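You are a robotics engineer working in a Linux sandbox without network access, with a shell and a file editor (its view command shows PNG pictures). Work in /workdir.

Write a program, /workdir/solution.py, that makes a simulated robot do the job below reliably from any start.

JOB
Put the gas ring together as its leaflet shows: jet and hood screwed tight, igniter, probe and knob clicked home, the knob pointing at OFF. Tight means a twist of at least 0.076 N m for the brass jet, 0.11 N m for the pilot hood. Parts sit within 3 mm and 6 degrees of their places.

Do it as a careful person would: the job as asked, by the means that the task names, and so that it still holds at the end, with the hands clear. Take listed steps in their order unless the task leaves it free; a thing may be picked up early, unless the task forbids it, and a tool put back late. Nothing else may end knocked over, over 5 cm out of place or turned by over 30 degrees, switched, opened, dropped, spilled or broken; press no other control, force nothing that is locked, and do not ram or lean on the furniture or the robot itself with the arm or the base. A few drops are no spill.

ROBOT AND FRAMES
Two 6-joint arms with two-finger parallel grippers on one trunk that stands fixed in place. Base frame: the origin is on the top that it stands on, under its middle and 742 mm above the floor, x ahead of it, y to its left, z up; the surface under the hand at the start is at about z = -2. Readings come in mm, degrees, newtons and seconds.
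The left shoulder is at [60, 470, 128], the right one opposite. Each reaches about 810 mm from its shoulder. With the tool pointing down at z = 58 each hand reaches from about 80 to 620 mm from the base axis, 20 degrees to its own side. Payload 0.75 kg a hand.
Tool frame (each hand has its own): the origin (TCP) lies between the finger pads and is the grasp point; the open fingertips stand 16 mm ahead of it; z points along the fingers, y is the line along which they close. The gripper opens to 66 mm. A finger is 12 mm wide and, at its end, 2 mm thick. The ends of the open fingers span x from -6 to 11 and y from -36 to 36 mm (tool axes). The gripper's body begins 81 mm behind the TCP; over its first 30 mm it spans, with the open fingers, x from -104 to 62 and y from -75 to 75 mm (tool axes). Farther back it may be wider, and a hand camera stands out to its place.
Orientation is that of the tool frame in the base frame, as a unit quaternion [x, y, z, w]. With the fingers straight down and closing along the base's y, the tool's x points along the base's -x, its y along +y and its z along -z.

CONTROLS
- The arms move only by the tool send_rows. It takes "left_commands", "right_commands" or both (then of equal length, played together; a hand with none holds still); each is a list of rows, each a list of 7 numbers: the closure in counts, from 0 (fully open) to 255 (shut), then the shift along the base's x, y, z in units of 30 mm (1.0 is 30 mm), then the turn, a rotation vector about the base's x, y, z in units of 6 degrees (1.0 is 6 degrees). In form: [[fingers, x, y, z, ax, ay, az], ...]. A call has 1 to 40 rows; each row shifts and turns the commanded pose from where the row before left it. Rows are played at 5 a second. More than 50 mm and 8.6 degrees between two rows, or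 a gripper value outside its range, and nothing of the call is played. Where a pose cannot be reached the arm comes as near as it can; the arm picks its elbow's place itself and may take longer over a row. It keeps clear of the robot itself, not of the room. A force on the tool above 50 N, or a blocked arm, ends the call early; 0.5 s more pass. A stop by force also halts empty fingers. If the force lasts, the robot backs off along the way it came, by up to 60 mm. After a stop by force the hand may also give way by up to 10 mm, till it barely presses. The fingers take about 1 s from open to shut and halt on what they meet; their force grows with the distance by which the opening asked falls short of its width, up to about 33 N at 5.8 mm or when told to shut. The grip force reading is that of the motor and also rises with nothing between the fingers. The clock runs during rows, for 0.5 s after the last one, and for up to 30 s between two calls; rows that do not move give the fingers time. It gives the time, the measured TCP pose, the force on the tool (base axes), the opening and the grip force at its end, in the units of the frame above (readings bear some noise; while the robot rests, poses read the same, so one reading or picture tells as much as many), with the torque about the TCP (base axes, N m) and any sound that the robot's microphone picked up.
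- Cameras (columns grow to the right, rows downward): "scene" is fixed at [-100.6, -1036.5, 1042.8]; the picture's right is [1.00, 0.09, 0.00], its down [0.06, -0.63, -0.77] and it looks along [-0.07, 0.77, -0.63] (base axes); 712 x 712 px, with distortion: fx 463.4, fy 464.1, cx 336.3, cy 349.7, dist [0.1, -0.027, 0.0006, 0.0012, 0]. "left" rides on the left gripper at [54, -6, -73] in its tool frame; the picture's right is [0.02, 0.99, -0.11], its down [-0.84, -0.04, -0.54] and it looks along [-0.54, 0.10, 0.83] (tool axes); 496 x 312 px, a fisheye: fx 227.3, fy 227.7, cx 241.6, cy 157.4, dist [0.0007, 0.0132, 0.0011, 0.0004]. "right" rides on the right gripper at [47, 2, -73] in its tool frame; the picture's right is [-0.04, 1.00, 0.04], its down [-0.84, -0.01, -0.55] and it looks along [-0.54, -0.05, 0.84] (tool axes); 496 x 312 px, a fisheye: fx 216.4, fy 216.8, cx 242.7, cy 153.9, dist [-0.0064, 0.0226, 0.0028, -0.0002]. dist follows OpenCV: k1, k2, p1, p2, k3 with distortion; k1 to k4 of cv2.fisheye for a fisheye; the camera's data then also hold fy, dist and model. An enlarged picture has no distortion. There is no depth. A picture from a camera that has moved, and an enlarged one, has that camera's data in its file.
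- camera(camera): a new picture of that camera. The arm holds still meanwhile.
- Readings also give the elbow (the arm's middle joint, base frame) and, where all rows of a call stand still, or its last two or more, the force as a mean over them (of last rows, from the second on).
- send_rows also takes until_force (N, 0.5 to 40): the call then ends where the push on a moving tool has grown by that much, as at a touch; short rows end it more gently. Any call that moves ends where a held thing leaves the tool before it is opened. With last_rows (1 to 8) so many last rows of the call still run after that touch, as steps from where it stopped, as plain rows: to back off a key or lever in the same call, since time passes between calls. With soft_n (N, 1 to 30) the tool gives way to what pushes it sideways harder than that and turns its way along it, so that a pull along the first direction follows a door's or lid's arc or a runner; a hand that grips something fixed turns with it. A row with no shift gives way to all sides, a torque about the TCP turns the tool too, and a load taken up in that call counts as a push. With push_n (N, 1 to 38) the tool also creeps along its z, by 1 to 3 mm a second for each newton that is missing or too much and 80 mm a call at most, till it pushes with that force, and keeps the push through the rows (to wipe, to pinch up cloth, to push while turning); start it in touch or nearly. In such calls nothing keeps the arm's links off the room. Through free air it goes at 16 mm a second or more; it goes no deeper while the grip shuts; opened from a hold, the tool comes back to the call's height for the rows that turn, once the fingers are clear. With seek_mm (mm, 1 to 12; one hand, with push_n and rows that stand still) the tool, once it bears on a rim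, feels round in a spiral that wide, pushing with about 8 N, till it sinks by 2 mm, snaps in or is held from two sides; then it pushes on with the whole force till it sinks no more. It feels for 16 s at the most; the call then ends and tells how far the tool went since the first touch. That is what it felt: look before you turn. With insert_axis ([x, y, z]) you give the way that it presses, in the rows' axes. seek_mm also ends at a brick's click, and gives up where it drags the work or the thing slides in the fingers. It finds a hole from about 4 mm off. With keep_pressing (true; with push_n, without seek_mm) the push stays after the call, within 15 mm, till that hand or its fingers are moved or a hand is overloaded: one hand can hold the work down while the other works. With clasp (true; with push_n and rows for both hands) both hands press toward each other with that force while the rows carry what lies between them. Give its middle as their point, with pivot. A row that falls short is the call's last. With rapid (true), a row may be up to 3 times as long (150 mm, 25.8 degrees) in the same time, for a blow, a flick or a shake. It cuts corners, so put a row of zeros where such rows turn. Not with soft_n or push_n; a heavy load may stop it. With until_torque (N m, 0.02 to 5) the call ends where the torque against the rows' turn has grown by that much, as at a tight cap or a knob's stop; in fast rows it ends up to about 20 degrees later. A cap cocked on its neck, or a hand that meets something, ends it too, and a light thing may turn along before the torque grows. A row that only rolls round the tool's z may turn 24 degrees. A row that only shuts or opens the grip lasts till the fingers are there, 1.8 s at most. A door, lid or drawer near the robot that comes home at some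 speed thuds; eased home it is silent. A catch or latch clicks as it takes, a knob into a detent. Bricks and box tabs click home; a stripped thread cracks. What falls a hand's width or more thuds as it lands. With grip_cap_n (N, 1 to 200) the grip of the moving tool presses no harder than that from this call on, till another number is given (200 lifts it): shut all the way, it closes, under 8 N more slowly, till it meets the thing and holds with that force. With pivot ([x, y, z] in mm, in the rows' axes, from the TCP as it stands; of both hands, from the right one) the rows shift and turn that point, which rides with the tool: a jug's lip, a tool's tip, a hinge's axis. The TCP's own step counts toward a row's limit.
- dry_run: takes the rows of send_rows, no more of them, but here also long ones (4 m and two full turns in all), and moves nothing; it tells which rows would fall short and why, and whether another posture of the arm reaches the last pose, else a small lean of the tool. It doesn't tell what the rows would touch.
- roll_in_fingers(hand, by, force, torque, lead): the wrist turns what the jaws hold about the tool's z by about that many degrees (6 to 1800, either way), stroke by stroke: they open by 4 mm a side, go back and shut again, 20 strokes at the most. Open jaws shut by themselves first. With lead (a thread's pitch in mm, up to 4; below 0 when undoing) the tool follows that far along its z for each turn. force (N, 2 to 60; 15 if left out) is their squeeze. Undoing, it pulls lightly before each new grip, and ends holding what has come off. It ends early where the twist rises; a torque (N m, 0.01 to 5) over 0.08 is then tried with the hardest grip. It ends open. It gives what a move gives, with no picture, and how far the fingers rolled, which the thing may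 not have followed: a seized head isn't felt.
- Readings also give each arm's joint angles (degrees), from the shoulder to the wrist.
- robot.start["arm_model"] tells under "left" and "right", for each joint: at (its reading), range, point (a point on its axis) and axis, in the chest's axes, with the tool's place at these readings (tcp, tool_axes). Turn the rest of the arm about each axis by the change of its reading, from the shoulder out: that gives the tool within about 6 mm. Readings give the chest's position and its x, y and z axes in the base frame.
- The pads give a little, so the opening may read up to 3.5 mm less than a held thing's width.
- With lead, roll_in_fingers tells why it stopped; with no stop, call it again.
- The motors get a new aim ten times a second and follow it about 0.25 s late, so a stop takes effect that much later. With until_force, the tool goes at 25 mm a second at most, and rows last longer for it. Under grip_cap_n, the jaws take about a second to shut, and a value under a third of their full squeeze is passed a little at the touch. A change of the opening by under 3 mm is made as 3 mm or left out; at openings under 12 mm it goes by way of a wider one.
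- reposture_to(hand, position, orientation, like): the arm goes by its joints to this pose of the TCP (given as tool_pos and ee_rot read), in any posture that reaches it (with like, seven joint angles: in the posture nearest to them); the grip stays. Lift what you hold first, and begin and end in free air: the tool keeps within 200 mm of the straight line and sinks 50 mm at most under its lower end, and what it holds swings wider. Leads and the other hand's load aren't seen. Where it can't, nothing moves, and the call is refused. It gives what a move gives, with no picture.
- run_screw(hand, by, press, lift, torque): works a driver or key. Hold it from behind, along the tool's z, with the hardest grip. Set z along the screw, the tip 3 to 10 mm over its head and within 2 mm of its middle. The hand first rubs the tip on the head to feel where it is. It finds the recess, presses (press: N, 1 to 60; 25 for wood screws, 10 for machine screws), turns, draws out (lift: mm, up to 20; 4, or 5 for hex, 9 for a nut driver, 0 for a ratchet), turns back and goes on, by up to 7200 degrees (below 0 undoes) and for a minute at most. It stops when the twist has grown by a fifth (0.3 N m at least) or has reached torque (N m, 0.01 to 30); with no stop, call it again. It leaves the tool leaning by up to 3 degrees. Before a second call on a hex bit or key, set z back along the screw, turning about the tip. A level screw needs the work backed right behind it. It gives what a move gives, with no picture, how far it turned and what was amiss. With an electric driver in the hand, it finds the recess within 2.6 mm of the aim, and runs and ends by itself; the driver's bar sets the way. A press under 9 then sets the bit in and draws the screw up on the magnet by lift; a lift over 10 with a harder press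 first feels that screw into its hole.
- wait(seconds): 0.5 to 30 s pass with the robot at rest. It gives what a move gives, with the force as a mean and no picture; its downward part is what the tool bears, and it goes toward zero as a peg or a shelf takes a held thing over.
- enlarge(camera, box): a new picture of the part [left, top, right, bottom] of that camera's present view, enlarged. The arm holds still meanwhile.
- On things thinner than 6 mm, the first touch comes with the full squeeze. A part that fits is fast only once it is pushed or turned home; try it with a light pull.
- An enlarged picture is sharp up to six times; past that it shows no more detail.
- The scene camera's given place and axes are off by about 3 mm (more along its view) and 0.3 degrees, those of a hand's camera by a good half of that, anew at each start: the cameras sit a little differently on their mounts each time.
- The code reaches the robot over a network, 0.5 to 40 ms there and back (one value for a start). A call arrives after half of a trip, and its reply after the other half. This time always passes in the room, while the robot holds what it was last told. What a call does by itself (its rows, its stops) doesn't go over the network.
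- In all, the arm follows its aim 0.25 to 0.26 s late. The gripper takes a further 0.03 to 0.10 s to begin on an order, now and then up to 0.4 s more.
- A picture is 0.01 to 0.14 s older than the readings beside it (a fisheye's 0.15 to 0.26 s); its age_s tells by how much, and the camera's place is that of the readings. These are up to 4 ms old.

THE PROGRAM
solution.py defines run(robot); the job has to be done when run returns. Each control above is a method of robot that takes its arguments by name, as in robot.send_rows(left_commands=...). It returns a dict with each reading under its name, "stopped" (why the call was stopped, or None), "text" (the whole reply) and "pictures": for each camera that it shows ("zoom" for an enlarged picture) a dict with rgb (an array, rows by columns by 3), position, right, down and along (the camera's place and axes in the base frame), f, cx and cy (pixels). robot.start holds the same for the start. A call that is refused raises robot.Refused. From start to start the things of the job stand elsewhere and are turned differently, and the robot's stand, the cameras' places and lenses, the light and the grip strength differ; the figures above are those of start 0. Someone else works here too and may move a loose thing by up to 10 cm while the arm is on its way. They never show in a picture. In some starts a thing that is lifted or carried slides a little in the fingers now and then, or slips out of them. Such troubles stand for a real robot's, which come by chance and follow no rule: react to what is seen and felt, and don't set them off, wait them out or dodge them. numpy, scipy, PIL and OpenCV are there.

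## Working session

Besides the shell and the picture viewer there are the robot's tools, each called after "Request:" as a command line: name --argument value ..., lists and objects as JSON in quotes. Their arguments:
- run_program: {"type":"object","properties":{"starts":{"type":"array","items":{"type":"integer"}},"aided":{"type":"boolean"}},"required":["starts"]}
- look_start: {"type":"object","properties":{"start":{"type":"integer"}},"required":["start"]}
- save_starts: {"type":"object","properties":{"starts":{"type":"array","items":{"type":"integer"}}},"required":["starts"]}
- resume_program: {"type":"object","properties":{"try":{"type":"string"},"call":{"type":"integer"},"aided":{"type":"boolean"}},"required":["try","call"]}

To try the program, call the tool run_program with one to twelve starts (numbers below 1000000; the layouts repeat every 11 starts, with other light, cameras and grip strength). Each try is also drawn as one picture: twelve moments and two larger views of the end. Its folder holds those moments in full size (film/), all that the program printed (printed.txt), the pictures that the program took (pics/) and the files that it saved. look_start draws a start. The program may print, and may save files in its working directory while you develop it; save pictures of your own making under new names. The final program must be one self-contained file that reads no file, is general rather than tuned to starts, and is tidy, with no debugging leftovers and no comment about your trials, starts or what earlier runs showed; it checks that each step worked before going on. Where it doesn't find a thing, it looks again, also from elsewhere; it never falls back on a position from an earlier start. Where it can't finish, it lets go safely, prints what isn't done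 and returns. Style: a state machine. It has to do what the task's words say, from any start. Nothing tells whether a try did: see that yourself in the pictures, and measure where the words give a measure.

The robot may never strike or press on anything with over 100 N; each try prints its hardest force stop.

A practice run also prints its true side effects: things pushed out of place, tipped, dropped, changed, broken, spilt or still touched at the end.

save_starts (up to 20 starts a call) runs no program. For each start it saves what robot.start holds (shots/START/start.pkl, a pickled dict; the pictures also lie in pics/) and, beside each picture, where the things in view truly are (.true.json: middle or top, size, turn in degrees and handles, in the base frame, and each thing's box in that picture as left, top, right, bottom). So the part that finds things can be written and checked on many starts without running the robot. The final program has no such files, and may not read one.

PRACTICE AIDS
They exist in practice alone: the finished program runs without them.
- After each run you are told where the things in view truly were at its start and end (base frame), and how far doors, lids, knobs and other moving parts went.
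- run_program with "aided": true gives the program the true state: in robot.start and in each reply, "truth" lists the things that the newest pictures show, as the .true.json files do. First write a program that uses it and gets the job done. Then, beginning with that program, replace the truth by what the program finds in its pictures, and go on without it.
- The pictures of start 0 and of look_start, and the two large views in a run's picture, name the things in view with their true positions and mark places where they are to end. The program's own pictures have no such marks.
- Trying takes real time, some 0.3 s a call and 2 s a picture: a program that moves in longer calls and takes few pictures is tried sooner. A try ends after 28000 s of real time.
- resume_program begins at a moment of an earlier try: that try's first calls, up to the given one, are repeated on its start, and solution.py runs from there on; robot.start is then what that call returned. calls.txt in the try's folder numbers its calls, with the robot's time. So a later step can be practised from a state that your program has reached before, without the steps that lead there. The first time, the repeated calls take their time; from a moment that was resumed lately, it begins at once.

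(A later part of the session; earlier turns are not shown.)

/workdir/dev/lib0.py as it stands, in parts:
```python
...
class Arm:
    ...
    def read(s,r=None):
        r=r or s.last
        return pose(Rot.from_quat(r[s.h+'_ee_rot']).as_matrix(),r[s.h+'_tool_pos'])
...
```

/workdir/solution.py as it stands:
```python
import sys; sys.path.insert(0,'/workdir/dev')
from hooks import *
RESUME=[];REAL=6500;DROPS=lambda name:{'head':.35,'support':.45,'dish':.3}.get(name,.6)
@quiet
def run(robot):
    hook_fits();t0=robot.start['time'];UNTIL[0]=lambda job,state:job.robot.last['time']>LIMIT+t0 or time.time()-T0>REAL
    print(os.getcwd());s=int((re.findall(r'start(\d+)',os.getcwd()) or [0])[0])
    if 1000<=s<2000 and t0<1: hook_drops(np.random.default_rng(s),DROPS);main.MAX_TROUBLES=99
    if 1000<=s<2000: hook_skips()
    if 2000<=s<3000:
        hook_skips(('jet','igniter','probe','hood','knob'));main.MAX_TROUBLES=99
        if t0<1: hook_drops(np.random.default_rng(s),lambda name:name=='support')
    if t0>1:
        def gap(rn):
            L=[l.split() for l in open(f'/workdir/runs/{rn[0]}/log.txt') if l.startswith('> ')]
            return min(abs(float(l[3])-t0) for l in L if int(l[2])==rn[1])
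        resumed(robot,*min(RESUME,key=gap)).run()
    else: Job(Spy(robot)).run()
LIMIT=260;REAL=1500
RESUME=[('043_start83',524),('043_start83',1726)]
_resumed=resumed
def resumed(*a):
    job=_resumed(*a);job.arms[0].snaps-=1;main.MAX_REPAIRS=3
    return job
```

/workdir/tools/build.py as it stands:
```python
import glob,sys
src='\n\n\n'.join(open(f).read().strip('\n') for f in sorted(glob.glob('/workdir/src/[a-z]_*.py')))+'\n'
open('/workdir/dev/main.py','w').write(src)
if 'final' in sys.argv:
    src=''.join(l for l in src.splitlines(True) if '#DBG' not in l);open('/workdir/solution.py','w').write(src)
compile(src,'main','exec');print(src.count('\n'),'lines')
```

```bash
cd /workdir; python3 tools/build.py final; grep -nE 'DBG|\berr\(|trace|first_state|open\(|pickle|import |truth|print\(' solution.py; python3 - <<'E'
import ast,re,builtins,collections
src=open('/workdir/solution.py').read();t=ast.parse(src)
words=collections.Counter(re.findall(r'\w+',src))
defs=[n.name for n in ast.walk(t) if isinstance(n,(ast.FunctionDef,ast.ClassDef))]+[x.id for n in t.body if isinstance(n,ast.Assign) for x in n.targets if isinstance(x,ast.Name)]
imps=[a.asname or a.name for n in t.body if isinstance(n,(ast.Import,ast.ImportFrom)) for a in n.names]
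print('unused',[d for d in defs+imps if words[d]<2])
stored={n.id for n in ast.walk(t) if isinstance(n,ast.Name) and not isinstance(n.ctx,ast.Load)}|{n.arg for n in ast.walk(t) if isinstance(n,ast.arg)}|set(defs)|set(imps)|set(dir(builtins))
print('undefined',{n.id for n in ast.walk(t) if isinstance(n,ast.Name)}-stored)
for f in ast.walk(t):
    if isinstance(f,ast.FunctionDef):
        s={n.id for n in ast.walk(f) if isinstance(n,ast.Name) and isinstance(n.ctx,ast.Store)};l={n.id for n in ast.walk(f) if isinstance(n,ast.Name) and isinstance(n.ctx,ast.Load)}
        if s-l-{'_'}: print('unused local',f.name,s-l-{'_'})
print('longest',sorted(map(len,src.splitlines()))[-5:])
E
grep -n '#' solution.py | cut -c1-170 | sed 's/^\([0-9]*\):.*  #/\1: #/' | head -120; cat src/e_plan.py
```

```text
2372 lines
9:import itertools
10:from collections import Counter, namedtuple
11:from contextlib import suppress
12:from functools import cache, cached_property, partial
13:from operator import attrgetter
15:import cv2
16:import numpy as np
17:from numpy.linalg import inv, norm
18:from scipy import ndimage
19:from scipy.optimize import least_squares
20:from scipy.spatial import ConvexHull
21:from scipy.spatial.transform import Rotation
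1783:                print(f"{state.__name__}: {trouble}")
2059:            print(f"plan: no way is left to get the {name} to its seat")
2088:            print("take: the hand has met something" if bumped else f"take: the fingers missed the {kind.name}")
2111:                print("lift: the support has jammed in its socket")
2295:                print(f"inspect: a {STEPS[i].name} is not in its seat")
2368:        print(f"Not done: {left}." if left else "The gas ring is assembled.")
unused []
undefined {'trouble'}
longest [133, 137, 138, 139, 139]
31:# ---------------------------------------------------------------- geometry
89:# -------------------------------------------------------------- kinematics
127:# ------------------------------------------------------------------ shapes
146: # point, direction
147: # centre, axis, radius, taper, side
171: # a gentler one shows no edge
247:# The gas ring at its nominal size.  Each thing's origin is the middle of its
248:# foot; the body's is on the burner's axis, with x toward the knob.
304: # the rim of its shoulder is lost in the glare
379:# ---------------------------------------------------------- kinds of parts
381: # where the fingertips hold a part (tool frame)
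438:# Ranges of log(red / green), log(blue / green) and log(green), less those of the table.
440: # the body's enamel and the wooden rack
441: # the enamel, also where it is overexposed
468: # lower than this over its seat, it has found its way in
527:# ------------------------------------------------------------------ vision
529:# score: the share of a shape's visible edges that the picture bears out; samples: how many points those edges have.
871: # high for wood and enamel
925: # small where the pictures agree
933:# -------------------------------------------------------------------- arms
935: # half the joints' friction band
936: # N mm per radian
937: # N: an upward force that the joints' friction does not explain
938: # N: lifts the cap on the grip
939:# Points on the hand, and how far the robot keeps them from its mast's axis.
958: # parts that were heard to snap in while this arm moved, less those heard to pop out
970: # against a clockwise roll
1157:# ---------------------------------------------------------------- planning
1159: # of the hand before it goes in for a grasp
1160: # from the shoulder to the wrist, while travelling
1161: # the height of the rack's board
1162: # it leans back on a stand at the table's far side
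1169: # cells
1173: # the surface that a part lies on is as high as the part says
1346:# --------------------------------------------------------------- the scene
1348:# A step of the leaflet: the part, the part that carries it, and its seat on that one.
1364: # how high their feet stand in the rack
1365: # the least score of a part that counts as seen
1366: # a part with a lower score gets a closer look
1373:# The robot's own camera mast, shoulders and foot plates.
1389: # how it lies is yet to be seen from near
1391: # the step in whose seat it has been left
1392: # screwed tight or clicked home
1409: # index of a step: pose of its part on the part that carries it
1411: # by name, the last part that got lost and may have tumbled
1412: # places where a close look showed no such part
1413: # the solids in which the rack holds its parts
1556: # all but the body's bright box
1581: # it may have dropped back into the rack
1631:# ------------------------------------------------------------------ routes
1633: # N m
1635: # the cost of putting a part down for a new grasp
1637:# One pick and place: the arm, its grasp (index and pose on the part), where the
1638:# part goes, the step whose seat that is (None on the table), and whether it stays there.
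1640:# A place to leave a part: its pose, the seat if it is one, the cost, and how the part moves once it is let go.
1642: # a support that is stood on the table falls onto the tip of its arm
1695: # as it is, though it may fall over
1736:# ----------------------------------------------------------------- the job
1738:# Where a hand stands for the survey (distance from its shoulder, heading toward the middle, outward tilt):
1739:# on its inner and on its outer side, and from how far beside the body these are needed.
1743: # where to aim in the tries at a seat
1744: # of the twist that is felt over the one that is asked for
1745: # for one step
1746: # for one step
1747: # at what may be a lost part, between two surveys
1764: # the one at work
1767: # the body's rough pose
1768: # of the table, since it last changed
1769: # whether those show all of it
1771: # the tool's pose on the part while that is held
1772: # read while screwing
1773: # when the held part was taken
1774: # how often a mounted part has been taken back into the work
1775: # of what has been tried in this step
1782: # ValueError: a fit with nothing to go on
1798: # ---- listening
1813: # ---- moving
1841: # ---- looking
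1954: # ---- states: finding things
2039: # ---- states: one step of the leaflet
2156: # its foot shows best against the bare deck
2266: # it may have fallen over
2301: # ---- states: trouble and the end
# ---------------------------------------------------------------- planning

STAND_OFF = 42.0  # of the hand before it goes in for a grasp
REACH = 590.0  # from the shoulder to the wrist, while travelling
BOARD = 7.3  # the height of the rack's board
LEAFLET_SLOPE = 1.75  # it leans back on a stand at the table's far side


class Terrain:
    """A height map of the table, with copies that are grown sideways by rising margins."""

    CELL, CORNER, SIZE = 2.0, np.array([-200, -1200]), np.array([520, 1200])
    MARGINS = (0, 1, 2, 4, 8)  # cells

    def __init__(self, chart, hulls, ground=-np.inf):
        heights = np.maximum(chart, self.paint(hulls), dtype=np.float32)
        heights[abs(heights - ground) < 3] = ground  # the surface that a part lies on is as high as the part says
        self.maps = np.array([cv2.dilate(heights, disc(radius)).ravel() for radius in self.MARGINS])

    @classmethod
    def cells(cls, points):
        return np.clip(np.round((points[..., :2] - cls.CORNER) / cls.CELL), 0, cls.SIZE - 1).astype(np.int32)

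    @classmethod
    def places(cls):
        return np.dstack([*(np.indices(cls.SIZE) * cls.CELL + cls.CORNER[:, None, None]), np.zeros(cls.SIZE)])

    @classmethod
    def paint(cls, hulls):
        heights = np.full(cls.SIZE, -99, np.float32)
        for hull in sorted(hulls, key=lambda corners: corners[:, 2].max()):
            cv2.fillConvexPoly(heights, cv2.convexHull(cls.cells(hull)[:, ::-1].copy()), hull[:, 2].max())
        return heights

    @classmethod
    def uncharted(cls):
        """What is allowed for before the table has been looked at."""
        return np.clip(LEAFLET_SLOPE * (cls.places()[..., 0] - 490), 100, 260).astype(np.float32)

    @classmethod
    def carve(cls, pictures, table, known, holders):
        """Chart the things that have no model: wherever a picture shows bare table, the line of sight is free."""
        places = cls.places()
        heights = np.full(cls.SIZE, 110, np.float32)
        for z in (0, 12, 25, 40, 60, 85):
            unsure = heights > z
            free = np.hstack([sum(picture.share(TABLE, points) for picture in pictures)
                              for points in np.array_split(places[unsure, None] + (table + z) * UP, 40)])
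            heights[unsure] = np.where(free > (z > 0), z, heights[unsure])
        heights = cv2.medianBlur(heights, 5)
        x, bare = places[..., 0], heights == 0
        near, far = np.where(bare, x, 999).min(0), np.where(bare, x, 0).max(0)
        wall = np.percentile(far[bare.any(0)], 85)
        far = ndimage.minimum_filter1d(ndimage.median_filter(np.where(far > 440, far, wall), 61), 25)
        heights[(x < near) | (cv2.dilate(cls.paint(known), disc(5)) > table)] = 0
        heights = np.minimum(heights, 4 * cls.CELL * cv2.distanceTransform((heights > 0).astype(np.uint8), cv2.DIST_L2, 5))
        heights = cv2.morphologyEx(heights, cv2.MORPH_OPEN, disc(5))
        if holders:
            heights[(cv2.dilate(cls.paint([np.vstack(holders)]), disc(20)) > table) & ~bare] = BOARD
        beyond = np.where(far < wall - 90, np.minimum(LEAFLET_SLOPE * (x - far), 260), 900)
        return np.where(x > wall + 30, 900, np.where(x > far, beyond, heights)).astype(np.float32)

    def heights(self, points, margin):
        """The heights under some points, in the map with the margin of that rank."""
        return self.maps[margin, self.cells(points) @ (self.SIZE[1], 1)]

    def crowding(self, points, headroom=0.0):
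        """A cost for each cloud of points: 0 with ample room, infinite in collision.

        The margins below the points are headroom times those beside them.
        """
        index = self.cells(points) @ (self.SIZE[1], 1)
        touched = sum((points[..., 2] - heights[index]).min(-1) < headroom * margin * self.CELL
                      for heights, margin in zip(self.maps, self.MARGINS))
        return np.array([0, 0.4, 1.5, 3, 6, np.inf])[touched]


def hold_costs(arm, tools, opening, lift, terrain):
    """What it costs to take or leave a part at each of these tool poses."""
    lean = angle_deg(tools[..., :3, 2], -UP)
    glance = angle_deg((tools @ arm.mount)[..., :3, 2], -UP)
    cost = arm.strain(tools) + arm.strain(tools @ shift(z=-STAND_OFF)) / 2 + arm.strain(shift(z=lift) @ tools) / 2
    cost += np.where(lean > 56, np.inf, lean / 25 + (lean / 35) ** 2) + np.maximum(glance - 40, 0) / 15
    for points, headroom, most in ((hand_skin(opening), 0, np.inf), (palm_sweep(STAND_OFF), 1.5, 15)):
        able = np.isfinite(cost)
        batches = np.array_split(tools[able], able.sum() // 40 + 1)
        cost[able] += np.minimum(np.hstack([terrain.crowding(apply(batch, points), headroom) for batch in batches]), most)
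    return cost


def raised(arm, T, height, reach):
    """Joint angles for the tool pose lifted to that height, and drawn in till the wrist is within reach."""
    if height <= T[2, 3] and reach == REACH:
        return arm.joints(T)
    T = shift(z=height - T[2, 3]) @ T
    wrist = T[:3, 3] - HAND * T[:3, 2] - arm.shoulder
    excess = max(0, 1 - np.sqrt(max(reach ** 2 - wrist[2] ** 2, 200 ** 2)) / norm(wrist[:2]))
    return np.clip(arm.joints(shift(*-excess * wrist[:2]) @ T), LOWER_LIMITS - 5 * DEG, UPPER_LIMITS + 2 * DEG)


def between(a, b, n):
    """Joint angles from a to b in about n steps, the first and the last half as long."""
    return a + np.r_[(np.arange(n) + 0.5) / n, 1][:, None] * (b - a)


def find_path(arm, goal, terrain, load):
    """Joint angles that take the hand, and the points load (tool frame), up and over to above a pose."""
    skin = np.vstack([hand_skin(20)[::2], hand_skin(66)[::2], load])
    low = max(arm.tool[2, 3], goal[2, 3])
    options = []
    for reach, height in itertools.product((REACH, 420), np.arange(low, max(low, 290) + 1, 15)):
        vias = [raised(arm, T, height, r) for T, r in ((arm.tool, REACH), (arm.tool, reach), (goal, reach), (goal, REACH))]
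        path, cost = list(arm.line(arm.tool, arm.tool_at(vias[0]), 25)), 0
        for a, b in zip(vias, vias[1:]):
            if (a != b).any():
                n = int(max(norm((arm.tool_at(b) - arm.tool_at(a))[:3, 3]) / 38, abs(b - a).max() / (8 * DEG))) + 1
                path += list(between(a, b, n))
                cost = max(cost, terrain.crowding(apply(arm.tool_at(between(a, b, 3 * n)), skin) - 11 * UP).max())
        options.append((cost, -height, path))
        if cost < 1:
            break
    return min(options, key=lambda option: option[:2])[2]


def viewpoints(arm, point, distances, terrain, over_deg=12):
    """Tool poses, clear of everything, from which the camera sees a point that far over its fingers."""
    cameras = np.array([shift(*point) @ rz(heading) @ ry(180 - slant) @ rz(roll) @ shift(z=-distance) @ rx(-over_deg)
                        for heading in range(0, 360, 45) for slant in (12, 30, 46)
                        for roll in range(0, 360, 45) for distance in distances])
    tools = cameras @ inv(arm.mount)
    tools = tools[(arm.strain(tools) < 0.6) & (angle_deg(tools[:, :3, 2], -UP) < 48)]
    return tools[terrain.crowding(apply(tools, hand_skin(66)[::3]) - 25 * UP) == 0]


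def varied(arm, tools, count):
    """Some of these tool poses whose joint angles differ widely, in the order of the wrist's roll."""
    q = arm.joints(tools) * (2, 2, 2, 1.5, 1.5, 0.8)
    gap = norm(q - arm.q * (2, 2, 2, 1.5, 1.5, 0.8), axis=1)
    chosen = []
    for _ in range(min(count, len(tools))):
        chosen.append(gap.argmax())
        gap = np.minimum(gap, norm(q - q[chosen[-1]], axis=1))
    return tools[sorted(chosen, key=lambda i: -q[i, 5] * np.copysign(1, arm.q[5]))]


def resight(picture, shape, body, scale):
    """Fit the nominal body where it looks as the true one should by the present calibration."""
    picture.update()
    expected = picture.view @ body
    expected[:3, 3] /= scale
    return locate(picture, shape, picture.camera @ expected, 8)


def calibrate(arms, sightings, body):
    """Find the arms' joint offsets and camera mounts from sightings (picture, fit) of the nominal body.

    Gives the body's pose and scale, and the root mean square of the weighted residuals.
    """
    least = max(0.5, 0.85 * np.median([fit.score for _, fit in sightings] or [0]))
    sightings = [(picture, picture.view @ fit.pose, fit.information) for picture, fit in sightings if fit.score > least]
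    if any(sum(picture.arm is arm for picture, _, _ in sightings) < 3 for arm in arms):
        raise Trouble("too few pictures show the body")
    noise = np.diag(np.r_[[0.25] * 3, [0.06 * DEG] * 3] ** 2)
    weights = [inv(np.linalg.cholesky(inv(information) + noise)) for _, _, information in sightings]
    sigma = np.r_[[2.5 * DEG] * 6, [2.0] * 3, [0.25 * DEG] * 3, [1.5] * 3, [0.5 * DEG] * 3]
    for arm in arms:
        arm.given_mount = exp(np.mean(arm.mounts_read, axis=0))
    heading = np.arctan2(body[1, 0], body[0, 0])

    def adopt(x):
        for arm, errors in zip(arms, x[5:].reshape(-1, 18) * sigma):
            arm.offsets, arm.mount = errors[:6], arm.given_mount @ exp(errors[6:12])
            arm.stand = shift(*arm.shoulder) @ exp(errors[12:]) @ shift(*-arm.shoulder)
        return shift(*(body[:2, 3] + 40 * x[:2]), 10 * x[2]) @ turn(2, heading + 0.2 * x[3]), 1 + 0.06 * x[4]

    def residuals(x):
        pose, scale = adopt(x)
        out = []
        for (picture, seen, _), weight in zip(sightings, weights):
            picture.update()
            expected = picture.view @ pose
            expected[:3, 3] /= scale
            out.append(weight @ log(inv(seen) @ expected))
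        return np.r_[np.ravel(out), x]

    best = least_squares(residuals, np.zeros(5 + 18 * len(arms)), loss="soft_l1", f_scale=2.0).x
    return *adopt(best), np.sqrt(np.mean(residuals(best) ** 2))
```

Request:
run_program --starts '[84,85,86,87,88,89,90,91,92,93]'

```text
start 84: the program ran to its end; ended at 1829 s after 1808 calls; force stops 0; side effects: none; picture: runs/045_start84/film.png
truly, at the start (base frame, mm): gas ring body middle [232.0, 142.0, 24.0], turned -96.0 degrees; air collar middle [414.0, 455.0, 15.0], turned 95.0 degrees; burner dish middle [248.0, 400.0, 7.0], turned -80.0 degrees; burner cross middle [479.0, 385.0, 18.0], turned -97.0 degrees; burner head middle [437.0, 203.0, 5.0], turned -101.0 degrees; burner head middle [479.0, 168.0, 5.0], turned -51.0 degrees; burner head middle [457.0, 58.0, 5.0], turned -75.0 degrees; burner head middle [132.0, -285.0, 5.0], turned -55.0 degrees; pan support middle [295.0, -139.0, 48.0], turned -92.0 degrees; pan support middle [343.0, -141.0, 48.0], turned -92.0 degrees; pan support middle [391.0, -143.0, 48.0], turned -92.0 degrees; pan support middle [439.0, -145.0, 48.0], turned -92.0 degrees; brass jet middle [201.0, -187.0, 3.0], turned 173.0 degrees; pilot hood middle [491.0, -225.0, 3.0], turned 93.0 degrees; spark igniter middle [325.0, -225.0, 33.0], turned -92.0 degrees; flame probe middle [423.0, -215.0, 31.0], turned -34.0 degrees
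truly, at the end (base frame, mm): gas ring body middle [230.0, 140.0, 24.0], turned -96.0 degrees; air collar middle [226.0, 175.0, 53.0], turned -96.0 degrees; burner dish middle [226.0, 175.0, 40.0], turned -87.0 degrees; burner cross middle [226.0, 175.0, 85.0], turned 174.0 degrees; burner head middle [187.0, 179.0, 93.0], turned -36.0 degrees; burner head middle [222.0, 136.0, 93.0], turned -171.0 degrees; burner head middle [230.0, 214.0, 93.0], turned -67.0 degrees; burner head middle [265.0, 171.0, 93.0], turned -61.0 degrees; pan support middle [163.0, 124.0, 73.0], turned -141.0 degrees; pan support middle [277.0, 112.0, 73.0], turned -51.0 degrees; pan support middle [288.0, 225.0, 73.0], turned 39.0 degrees; pan support middle [175.0, 237.0, 73.0], turned 129.0 degrees; brass jet middle [226.0, 175.0, 52.0], turned -12.0 degrees; pilot hood middle [226.0, 175.0, 107.0], turned 5.0 degrees; spark igniter middle [205.0, 200.0, 64.0], turned -144.0 degrees; flame probe middle [201.0, 154.0, 64.0], turned -73.0 degrees
The gas ring is assembled.

start 85: the program ran to its end; ended at 1766 s after 1816 calls; force stops 0; side effects: none; picture: runs/045_start85/film.png
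truly, at the start (base frame, mm): gas ring body middle [231.0, 63.0, 20.0], turned -178.0 degrees; air collar middle [552.0, 465.0, 12.0], turned 19.0 degrees; burner dish middle [253.0, 372.0, 4.0], turned -88.0 degrees; burner cross middle [446.0, 357.0, 14.0], turned -82.0 degrees; burner head middle [148.0, -99.0, 1.0], turned -82.0 degrees; burner head middle [425.0, 175.0, 1.0], turned -69.0 degrees; burner head middle [538.0, -157.0, 1.0], turned -70.0 degrees; burner head middle [497.0, 260.0, 1.0], turned 97.0 degrees; pan support middle [284.0, -171.0, 45.0], turned -83.0 degrees; pan support middle [333.0, -165.0, 45.0], turned -83.0 degrees; pan support middle [381.0, -159.0, 45.0], turned -83.0 degrees; pan support middle [429.0, -153.0, 45.0], turned -83.0 degrees; brass jet middle [197.0, -87.0, 0.0], turned -170.0 degrees; pilot hood middle [408.0, -12.0, -1.0], turned -152.0 degrees; spark igniter middle [329.0, -252.0, 30.0], turned -83.0 degrees; flame probe middle [406.0, -242.0, 30.0], turned -83.0 degrees
truly, at the end (base frame, mm): gas ring body middle [231.0, 63.0, 20.0], turned -178.0 degrees; air collar middle [265.0, 72.0, 50.0], turned 94.0 degrees; burner dish middle [265.0, 71.0, 37.0], turned -94.0 degrees; burner cross middle [265.0, 72.0, 83.0], turned -88.0 degrees; burner head middle [305.0, 73.0, 91.0], turned -119.0 degrees; burner head middle [264.0, 111.0, 91.0], turned 141.0 degrees; burner head middle [266.0, 32.0, 91.0], turned -48.0 degrees; burner head middle [225.0, 70.0, 91.0], turned 54.0 degrees; pan support middle [205.0, 128.0, 71.0], turned 137.0 degrees; pan support middle [209.0, 13.0, 70.0], turned -133.0 degrees; pan support middle [321.0, 131.0, 70.0], turned 47.0 degrees; pan support middle [324.0, 16.0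, 70.0], turned -43.0 degrees; brass jet middle [265.0, 72.0, 49.0], turned 92.0 degrees; pilot hood middle [265.0, 72.0, 105.0], turned 6.0 degrees; spark igniter middle [287.0, 95.0, 61.0], turned -123.0 degrees; flame probe middle [242.0, 94.0, 61.0], turned -48.0 degrees
The gas ring is assembled.

start 86: the program ran to its end; ended at 1693 s after 1677 calls; force stops 0; side effects: none; picture: runs/045_start86/film.png
truly, at the start (base frame, mm): gas ring body middle [241.0, 150.0, 23.0], turned -175.0 degrees; air collar middle [183.0, 349.0, 15.0], turned -82.0 degrees; burner dish middle [327.0, 362.0, 7.0], turned 17.0 degrees; burner cross middle [486.0, 438.0, 18.0], turned 111.0 degrees; burner head middle [594.0, 433.0, 5.0], turned -86.0 degrees; burner head middle [195.0, -152.0, 5.0], turned 118.0 degrees; burner head middle [460.0, 332.0, 5.0], turned 81.0 degrees; burner head middle [345.0, -34.0, 5.0], turned -95.0 degrees; pan support middle [305.0, -130.0, 48.0], turned -87.0 degrees; pan support middle [353.0, -127.0, 48.0], turned -87.0 degrees; pan support middle [401.0, -125.0, 48.0], turned -87.0 degrees; pan support middle [449.0, -122.0, 48.0], turned -87.0 degrees; brass jet middle [164.0, -11.0, 3.0], turned 1.0 degrees; pilot hood middle [433.0, 152.0, 3.0], turned 126.0 degrees; spark igniter middle [405.0, -202.0, 31.0], turned 88.0 degrees; flame probe middle [352.0, -185.0, 31.0], turned 29.0 degrees
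truly, at the end (base frame, mm): gas ring body middle [241.0, 151.0, 23.0], turned -175.0 degrees; air collar middle [274.0, 162.0, 53.0], turned -87.0 degrees; burner dish middle [274.0, 162.0, 40.0], turned -22.0 degrees; burner cross middle [274.0, 162.0, 84.0], turned 94.0 degrees; burner head middle [234.0, 159.0, 93.0], turned -124.0 degrees; burner head middle [276.0, 123.0, 93.0], turned -129.0 degrees; burner head middle [271.0, 202.0, 93.0], turned -14.0 degrees; burner head middle [313.0, 165.0, 93.0], turned -164.0 degrees; pan support middle [211.0, 214.0, 73.0], turned 140.0 degrees; pan support middle [325.0, 223.0, 72.0], turned 50.0 degrees; pan support middle [334.0, 111.0, 72.0], turned -40.0 degrees; pan support middle [221.0, 100.0, 73.0], turned -130.0 degrees; pilot hood middle [274.0, 162.0, 106.0], turned 5.0 degrees; spark igniter middle [294.0, 186.0, 63.0], turned -54.0 degrees; flame probe middle [249.0, 182.0, 64.0], turned 20.0 degrees; gas knob middle [141.0, 169.0, 43.0], turned -175.0 degrees
The gas ring is assembled.

start 87: the program ran to its end; ended at 2034 s after 1985 calls; force stops 0; side effects: none; picture: runs/045_start87/film.png
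truly, at the start (base frame, mm): gas ring body middle [307.0, 137.0, 27.0], turned -83.0 degrees; air collar middle [419.0, 510.0, 18.0], turned -154.0 degrees; burner dish middle [269.0, 420.0, 10.0], turned -20.0 degrees; burner cross middle [438.0, 369.0, 21.0], turned -70.0 degrees; burner head middle [395.0, 447.0, 8.0], turned -82.0 degrees; burner head middle [473.0, 270.0, 8.0], turned -102.0 degrees; burner head middle [461.0, 190.0, 8.0], turned -112.0 degrees; burner head middle [505.0, 115.0, 8.0], turned -103.0 degrees; pan support middle [352.0, -82.0, 53.0], turned -88.0 degrees; pan support middle [402.0, -81.0, 53.0], turned -88.0 degrees; pan support middle [451.0, -79.0, 53.0], turned -88.0 degrees; pan support middle [501.0, -77.0, 53.0], turned -88.0 degrees; brass jet middle [122.0, 42.0, 6.0], turned 51.0 degrees; pilot hood middle [179.0, -296.0, 6.0], turned 77.0 degrees; spark igniter middle [452.0, -155.0, 35.0], turned -48.0 degrees; flame probe middle [382.0, -146.0, 35.0], turned -131.0 degrees
truly, at the end (base frame, mm): gas ring body middle [308.0, 136.0, 27.0], turned -83.0 degrees; air collar middle [295.0, 170.0, 58.0], turned 99.0 degrees; burner dish middle [296.0, 169.0, 44.0], turned -13.0 degrees; burner cross middle [295.0, 170.0, 91.0], turned -79.0 degrees; burner head middle [303.0, 130.0, 99.0], turned -146.0 degrees; burner head middle [256.0, 162.0, 99.0], turned 43.0 degrees; burner head middle [288.0, 210.0, 99.0], turned -99.0 degrees; burner head middle [335.0, 177.0, 99.0], turned -106.0 degrees; pan support middle [346.0, 235.0, 78.0], turned 52.0 degrees; pan support middle [230.0, 221.0, 79.0], turned 143.0 degrees; pan support middle [361.0, 120.0, 78.0], turned -38.0 degrees; pan support middle [244.0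, 104.0, 78.0], turned -128.0 degrees; pilot hood middle [295.0, 170.0, 113.0], turned -13.0 degrees; spark igniter middle [270.0, 190.0, 69.0], turned -72.0 degrees; flame probe middle [275.0, 144.0, 69.0], turned -149.0 degrees; gas knob middle [293.0, 33.0, 47.0], turned -84.0 degrees
seat: the knob did not go into its seat
The gas ring is assembled.

start 88: the program ran to its end; ended at 1747 s after 1762 calls; force stops 0; side effects: none; picture: runs/045_start88/film.png
truly, at the start (base frame, mm): gas ring body middle [251.0, 175.0, 25.0], turned -174.0 degrees; air collar middle [467.0, 501.0, 17.0], turned -120.0 degrees; burner dish middle [293.0, 439.0, 10.0], turned 9.0 degrees; burner cross middle [438.0, 374.0, 20.0], turned -86.0 degrees; burner head middle [425.0, 232.0, 7.0], turned 129.0 degrees; burner head middle [564.0, 435.0, 7.0], turned 26.0 degrees; burner head middle [127.0, -34.0, 7.0], turned -96.0 degrees; burner head middle [445.0, 92.0, 7.0], turned -91.0 degrees; pan support middle [343.0, -123.0, 49.0], turned -74.0 degrees; pan support middle [388.0, -110.0, 49.0], turned -74.0 degrees; pan support middle [433.0, -97.0, 49.0], turned -74.0 degrees; pan support middle [477.0, -85.0, 49.0], turned -74.0 degrees; brass jet middle [214.0, -37.0, 6.0], turned 117.0 degrees; pilot hood middle [456.0, 181.0, 5.0], turned -119.0 degrees; spark igniter middle [401.0, -210.0, 33.0], turned -13.0 degrees; flame probe middle [464.0, -195.0, 33.0], turned -4.0 degrees
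truly, at the end (base frame, mm): gas ring body middle [250.0, 176.0, 25.0], turned -174.0 degrees; air collar middle [282.0, 187.0, 54.0], turned -175.0 degrees; burner dish middle [282.0, 188.0, 41.0], turned -10.0 degrees; burner cross middle [282.0, 187.0, 85.0], turned -173.0 degrees; burner head middle [244.0, 182.0, 93.0], turned 109.0 degrees; burner head middle [287.0, 149.0, 93.0], turned -176.0 degrees; burner head middle [320.0, 192.0, 93.0], turned -135.0 degrees; burner head middle [277.0, 225.0, 93.0], turned -124.0 degrees; pan support middle [221.0, 235.0, 73.0], turned 141.0 degrees; pan support middle [331.0, 248.0, 74.0], turned 52.0 degrees; pan support middle [342.0, 138.0, 73.0], turned -39.0 degrees; pan support middle [232.0, 126.0, 74.0], turned -129.0 degrees; brass jet middle [282.0, 187.0, 52.0], turned -18.0 degrees; pilot hood middle [282.0, 187.0, 106.0], turned -136.0 degrees; spark igniter middle [301.0, 211.0, 65.0], turned 53.0 degrees; flame probe middle [258.0, 206.0, 66.0], turned 80.0 degrees
The gas ring is assembled.

start 89: the program ran to its end; ended at 1717 s after 1676 calls; force stops 0; side effects: none; picture: runs/045_start89/film.png
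truly, at the start (base frame, mm): gas ring body middle [115.0, 240.0, 20.0], turned 8.0 degrees; air collar middle [411.0, 597.0, 11.0], turned 152.0 degrees; burner dish middle [226.0, 563.0, 3.0], turned 110.0 degrees; burner cross middle [517.0, 574.0, 14.0], turned -82.0 degrees; burner head middle [442.0, 387.0, 1.0], turned 19.0 degrees; burner head middle [366.0, 348.0, 1.0], turned 8.0 degrees; burner head middle [394.0, 433.0, 1.0], turned -94.0 degrees; burner head middle [263.0, -49.0, 1.0], turned 82.0 degrees; pan support middle [333.0, 1.0, 45.0], turned -90.0 degrees; pan support middle [382.0, 1.0, 45.0], turned -90.0 degrees; pan support middle [431.0, 2.0, 45.0], turned -90.0 degrees; pan support middle [480.0, 2.0, 45.0], turned -90.0 degrees; brass jet middle [112.0, 16.0, -1.0], turned -18.0 degrees; pilot hood middle [344.0, 199.0, -1.0], turned -10.0 degrees; spark igniter middle [368.0, -85.0, 30.0], turned -90.0 degrees; flame probe middle [446.0, -85.0, 30.0], turned -90.0 degrees
truly, at the end (base frame, mm): gas ring body middle [115.0, 240.0, 20.0], turned 8.0 degrees; air collar middle [82.0, 227.0, 51.0], turned 6.0 degrees; burner dish middle [83.0, 226.0, 37.0], turned 2.0 degrees; burner cross middle [82.0, 227.0, 83.0], turned -172.0 degrees; burner head middle [42.0, 221.0, 91.0], turned -57.0 degrees; burner head middle [76.0, 267.0, 91.0], turned -64.0 degrees; burner head middle [88.0, 187.0, 91.0], turned -174.0 degrees; burner head middle [122.0, 232.0, 91.0], turned -34.0 degrees; pan support middle [17.0, 276.0, 70.0], turned 143.0 degrees; pan support middle [132.0, 294.0, 71.0], turned 53.0 degrees; pan support middle [148.0, 177.0, 71.0], turned -37.0 degrees; pan support middle [34.0, 162.0, 70.0], turned -127.0 degrees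; pilot hood middle [82.0, 227.0, 105.0], turned -99.0 degrees; spark igniter middle [63.0, 201.0, 61.0], turned -42.0 degrees; flame probe middle [109.0, 207.0, 61.0], turned -115.0 degrees; gas knob middle [219.0, 226.0, 40.0], turned 8.0 degrees
The gas ring is assembled.

start 90: the program ran to its end; ended at 1881 s after 1896 calls; force stops 0; side effects: none; picture: runs/045_start90/film.png
truly, at the start (base frame, mm): gas ring body middle [246.0, 96.0, 18.0], turned 87.0 degrees; air collar middle [240.0, 343.0, 9.0], turned 47.0 degrees; burner dish middle [302.0, 493.0, 2.0], turned 61.0 degrees; burner cross middle [506.0, 434.0, 12.0], turned 135.0 degrees; burner head middle [407.0, 153.0, -1.0], turned -64.0 degrees; burner head middle [432.0, 267.0, -1.0], turned 100.0 degrees; burner head middle [490.0, 278.0, -1.0], turned -155.0 degrees; burner head middle [494.0, 178.0, -1.0], turned -50.0 degrees; pan support middle [331.0, -142.0, 42.0], turned -90.0 degrees; pan support middle [378.0, -142.0, 42.0], turned -90.0 degrees; pan support middle [425.0, -141.0, 42.0], turned -90.0 degrees; pan support middle [472.0, -141.0, 42.0], turned -90.0 degrees; brass jet middle [204.0, -133.0, -2.0], turned 15.0 degrees; pilot hood middle [86.0, 33.0, -3.0], turned -137.0 degrees; spark igniter middle [364.0, -224.0, 27.0], turned -90.0 degrees; flame probe middle [443.0, -198.0, 25.0], turned 78.0 degrees
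truly, at the end (base frame, mm): gas ring body middle [246.0, 96.0, 18.0], turned 87.0 degrees; air collar middle [252.0, 63.0, 47.0], turned -6.0 degrees; burner dish middle [251.0, 63.0, 34.0], turned -15.0 degrees; burner cross middle [252.0, 63.0, 78.0], turned -4.0 degrees; burner head middle [249.0, 25.0, 86.0], turned 5.0 degrees; burner head middle [254.0, 102.0, 86.0], turned 22.0 degrees; burner head middle [290.0, 61.0, 86.0], turned -20.0 degrees; burner head middle [214.0, 66.0, 86.0], turned -81.0 degrees; pan support middle [199.0, 122.0, 66.0], turned 132.0 degrees; pan support middle [310.0, 115.0, 66.0], turned 42.0 degrees; pan support middle [193.0, 11.0, 66.0], turned -138.0 degrees; pan support middle [304.0, 5.0, 66.0], turned -48.0 degrees; brass jet middle [252.0, 63.0, 45.0], turned -37.0 degrees; pilot hood middle [252.0, 63.0, 99.0], turned 22.0 degrees; spark igniter middle [272.0, 40.0, 57.0], turned -32.0 degrees; flame probe middle [275.0, 84.0, 57.0], turned 46.0 degrees
The gas ring is assembled.

start 91: the program ran to its end; ended at 1827 s after 1875 calls; force stops 0; side effects: none; picture: runs/045_start91/film.png
truly, at the start (base frame, mm): gas ring body middle [217.0, 177.0, 23.0], turned 84.0 degrees; air collar middle [483.0, 529.0, 14.0], turned 162.0 degrees; burner dish middle [254.0, 463.0, 6.0], turned 70.0 degrees; burner cross middle [447.0, 420.0, 17.0], turned -104.0 degrees; burner head middle [416.0, 243.0, 4.0], turned 58.0 degrees; burner head middle [112.0, -73.0, 4.0], turned 59.0 degrees; burner head middle [473.0, 53.0, 4.0], turned 10.0 degrees; burner head middle [428.0, 325.0, 4.0], turned -95.0 degrees; pan support middle [291.0, -116.0, 47.0], turned 21.0 degrees; pan support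 middle [338.0, -85.0, 47.0], turned -80.0 degrees; pan support middle [386.0, -77.0, 47.0], turned -80.0 degrees; pan support middle [433.0, -69.0, 47.0], turned -80.0 degrees; brass jet middle [179.0, -31.0, 2.0], turned 47.0 degrees; pilot hood middle [375.0, 167.0, 2.0], turned 68.0 degrees; spark igniter middle [331.0, -157.0, 30.0], turned 19.0 degrees; flame probe middle [414.0, -158.0, 32.0], turned -80.0 degrees
truly, at the end (base frame, mm): gas ring body middle [217.0, 177.0, 23.0], turned 84.0 degrees; air collar middle [222.0, 143.0, 52.0], turned 84.0 degrees; burner dish middle [220.0, 143.0, 39.0], turned -3.0 degrees; burner cross middle [222.0, 143.0, 84.0], turned 174.0 degrees; burner head middle [261.0, 139.0, 92.0], turned -134.0 degrees; burner head middle [226.0, 182.0, 92.0], turned -10.0 degrees; burner head middle [183.0, 148.0, 92.0], turned -7.0 degrees; burner head middle [217.0, 104.0, 92.0], turned 158.0 degrees; pan support middle [272.0, 80.0, 72.0], turned -51.0 degrees; pan support middle [159.0, 93.0, 71.0], turned -141.0 degrees; pan support middle [171.0, 206.0, 72.0], turned 129.0 degrees; pan support middle [283.0, 192.0, 71.0], turned 39.0 degrees; brass jet middle [221.0, 143.0, 50.0], turned -138.0 degrees; pilot hood middle [222.0, 143.0, 105.0], turned 18.0 degrees; spark igniter middle [241.0, 118.0, 63.0], turned 23.0 degrees; flame probe middle [246.0, 163.0, 63.0], turned 11.0 degrees
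The gas ring is assembled.

start 92: the program ran to its end; ended at 1899 s after 1882 calls; force stops 0; side effects: none; picture: runs/045_start92/film.png
truly, at the start (base frame, mm): gas ring body middle [224.0, 129.0, 22.0], turned 169.0 degrees; air collar middle [520.0, 468.0, 14.0], turned -158.0 degrees; burner dish middle [256.0, 448.0, 6.0], turned 19.0 degrees; burner cross middle [426.0, 399.0, 17.0], turned -88.0 degrees; burner head middle [161.0, -172.0, 4.0], turned -19.0 degrees; burner head middle [438.0, 230.0, 4.0], turned -98.0 degrees; burner head middle [455.0, 162.0, 4.0], turned -74.0 degrees; burner head middle [466.0, 64.0, 4.0], turned -97.0 degrees; pan support middle [270.0, -82.0, 47.0], turned -93.0 degrees; pan support middle [318.0, -85.0, 47.0], turned -93.0 degrees; pan support middle [366.0, -87.0, 47.0], turned -93.0 degrees; pan support middle [414.0, -89.0, 47.0], turned -93.0 degrees; brass jet middle [166.0, -84.0, 2.0], turned -79.0 degrees; pilot hood middle [451.0, 304.0, 2.0], turned -42.0 degrees; spark igniter middle [300.0, -169.0, 32.0], turned -93.0 degrees; flame probe middle [368.0, -196.0, 30.0], turned 70.0 degrees
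truly, at the end (base frame, mm): gas ring body middle [224.0, 129.0, 22.0], turned 169.0 degrees; air collar middle [259.0, 131.0, 52.0], turned 168.0 degrees; burner dish middle [259.0, 130.0, 39.0], turned -8.0 degrees; burner cross middle [259.0, 131.0, 84.0], turned -101.0 degrees; burner head middle [298.0, 124.0, 92.0], turned -122.0 degrees; burner head middle [267.0, 169.0, 92.0], turned 102.0 degrees; burner head middle [252.0, 92.0, 92.0], turned 17.0 degrees; burner head middle [221.0, 138.0, 92.0], turned -88.0 degrees; pan support middle [214.0, 197.0, 72.0], turned 124.0 degrees; pan support middle [305.0, 63.0, 72.0], turned -56.0 degrees; pan support middle [192.0, 85.0, 72.0], turned -146.0 degrees; pan support middle [326.0, 175.0, 72.0], turned 34.0 degrees; brass jet middle [259.0, 130.0, 50.0], turned 90.0 degrees; pilot hood middle [259.0, 131.0, 106.0], turned -125.0 degrees; spark igniter middle [286.0, 148.0, 63.0], turned 121.0 degrees; flame probe middle [241.0, 157.0, 63.0], turned -124.0 degrees
carry: the left arm was stopped: stopped in row 11 (left hand): the held thing left the tool; the commanded pose is now the measured one
The gas ring is assembled.

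start 93: the program ran to its end; ended at 1914 s after 1910 calls; force stops 0; side effects: none; picture: runs/045_start93/film.png
truly, at the start (base frame, mm): gas ring body middle [327.0, 125.0, 22.0], turned -85.0 degrees; air collar middle [437.0, 369.0, 14.0], turned 107.0 degrees; burner dish middle [234.0, 389.0, 6.0], turned -106.0 degrees; burner cross middle [545.0, 429.0, 17.0], turned 164.0 degrees; burner head middle [486.0, 235.0, 4.0], turned -164.0 degrees; burner head middle [143.0, -88.0, 4.0], turned 148.0 degrees; burner head middle [476.0, 78.0, 4.0], turned -73.0 degrees; burner head middle [226.0, -138.0, 4.0], turned -145.0 degrees; pan support middle [329.0, -121.0, 46.0], turned -97.0 degrees; pan support middle [375.0, -127.0, 46.0], turned -97.0 degrees; pan support middle [421.0, -133.0, 46.0], turned -97.0 degrees; pan support middle [466.0, -139.0, 46.0], turned -97.0 degrees; brass jet middle [184.0, 91.0, 3.0], turned 22.0 degrees; pilot hood middle [137.0, 1.0, 2.0], turned 98.0 degrees; spark igniter middle [350.0, -206.0, 31.0], turned -97.0 degrees; flame probe middle [419.0, -189.0, 29.0], turned 46.0 degrees
truly, at the end (base frame, mm): gas ring body middle [327.0, 125.0, 22.0], turned -85.0 degrees; air collar middle [316.0, 156.0, 51.0], turned -87.0 degrees; burner dish middle [316.0, 155.0, 38.0], turned -95.0 degrees; burner cross middle [316.0, 156.0, 81.0], turned 5.0 degrees; burner head middle [319.0, 119.0, 89.0], turned 83.0 degrees; burner head middle [279.0, 153.0, 89.0], turned 115.0 degrees; burner head middle [313.0, 194.0, 89.0], turned -102.0 degrees; burner head middle [354.0, 160.0, 89.0], turned 55.0 degrees; pan support middle [375.0, 107.0, 69.0], turned -40.0 degrees; pan support middle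 [266.0, 96.0, 70.0], turned -130.0 degrees; pan support middle [366.0, 215.0, 69.0], turned 50.0 degrees; pan support middle [256.0, 206.0, 70.0], turned 140.0 degrees; brass jet middle [316.0, 156.0, 49.0], turned 83.0 degrees; pilot hood middle [316.0, 156.0, 102.0], turned 45.0 degrees; spark igniter middle [293.0, 176.0, 61.0], turned 85.0 degrees; flame probe middle [297.0, 132.0, 61.0], turned -3.0 degrees
The gas ring is assembled.
```

```bash
cd /workdir; cp solution.py dev/final_045.py; rm -rf dev/src_045; cp -r src dev/src_045; ls runs/045_start87 runs/045_start87/film; ls runs/045_start87/pics | wc -l; ls runs/045_start87/pics | tail -8; head -c 900 runs/045_start87/calls.txt; echo; tail -3 runs/045_start87/calls.txt | cut -c1-300; cat runs/045_start87/printed.txt; grep -n -i 'stop' runs/045_start92/calls.txt | cut -c1-250 | head
```

```text
runs/045_start87:
calls.txt
film
film.png
pics
printed.txt
solution.py

runs/045_start87/film:
00_0s.png
01_59s.png
02_101s.png
03_169s.png
04_329s.png
05_502s.png
06_693s.png
07_953s.png
08_1174s.png
09_1448s.png
10_1692s.png
11_2034s.png
870
994_zoom.json
994_zoom.png
997_zoom.json
997_zoom.png
998_zoom.json
998_zoom.png
999_zoom.json
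999_zoom.png
1 3.6 s send_rows
2 6.4 s send_rows
3 7.4 s wait
4 7.4 s enlarge
5 7.5 s enlarge
6 7.5 s enlarge
7 7.5 s enlarge
8 9.9 s send_rows
9 10.9 s wait
10 11.0 s enlarge
11 11.0 s enlarge
12 11.1 s enlarge
13 11.1 s enlarge
14 13.5 s send_rows
15 14.5 s wait
16 14.5 s enlarge
17 14.6 s enlarge
18 14.6 s enlarge
19 14.6 s enlarge
20 16.8 s send_rows
21 17.8 s wait
22 17.9 s enlarge
23 17.9 s enlarge
24 17.9 s enlarge
25 18.0 s enlarge
26 20.4 s send_rows
27 21.4 s wait
28 21.4 s enlarge
29 21.4 s enlarge
30 21.5 s enlarge
31 21.5 s enlarge
32 23.7 s send_rows
33 24.7 s wait
34 24.8 s enlarge
35 24.8 s enlarge
36 24.8 s enlarge
37 24.9 s enlarge
38 27.2 s send_rows
39 28.3 s wait
40 28.3 s enlarge
41 28.3 s enlarge
42 28.4 s enlarge
43 28.4 s enlarge
44 30.6 s send_rows
45 31.6 s wait
46 31.6 s enlarge
47 31.7 s enlarge
48 31.7 s enlarge
49 31.8 s enlarge
50 33.7 s send_rows
51 34.8 s wait
52 34.
1983 2024.4 s enlarge
1984 2024.4 s enlarge
1985 2034.1 s send_rows
seat: the knob did not go into its seat
The gas ring is assembled.
```

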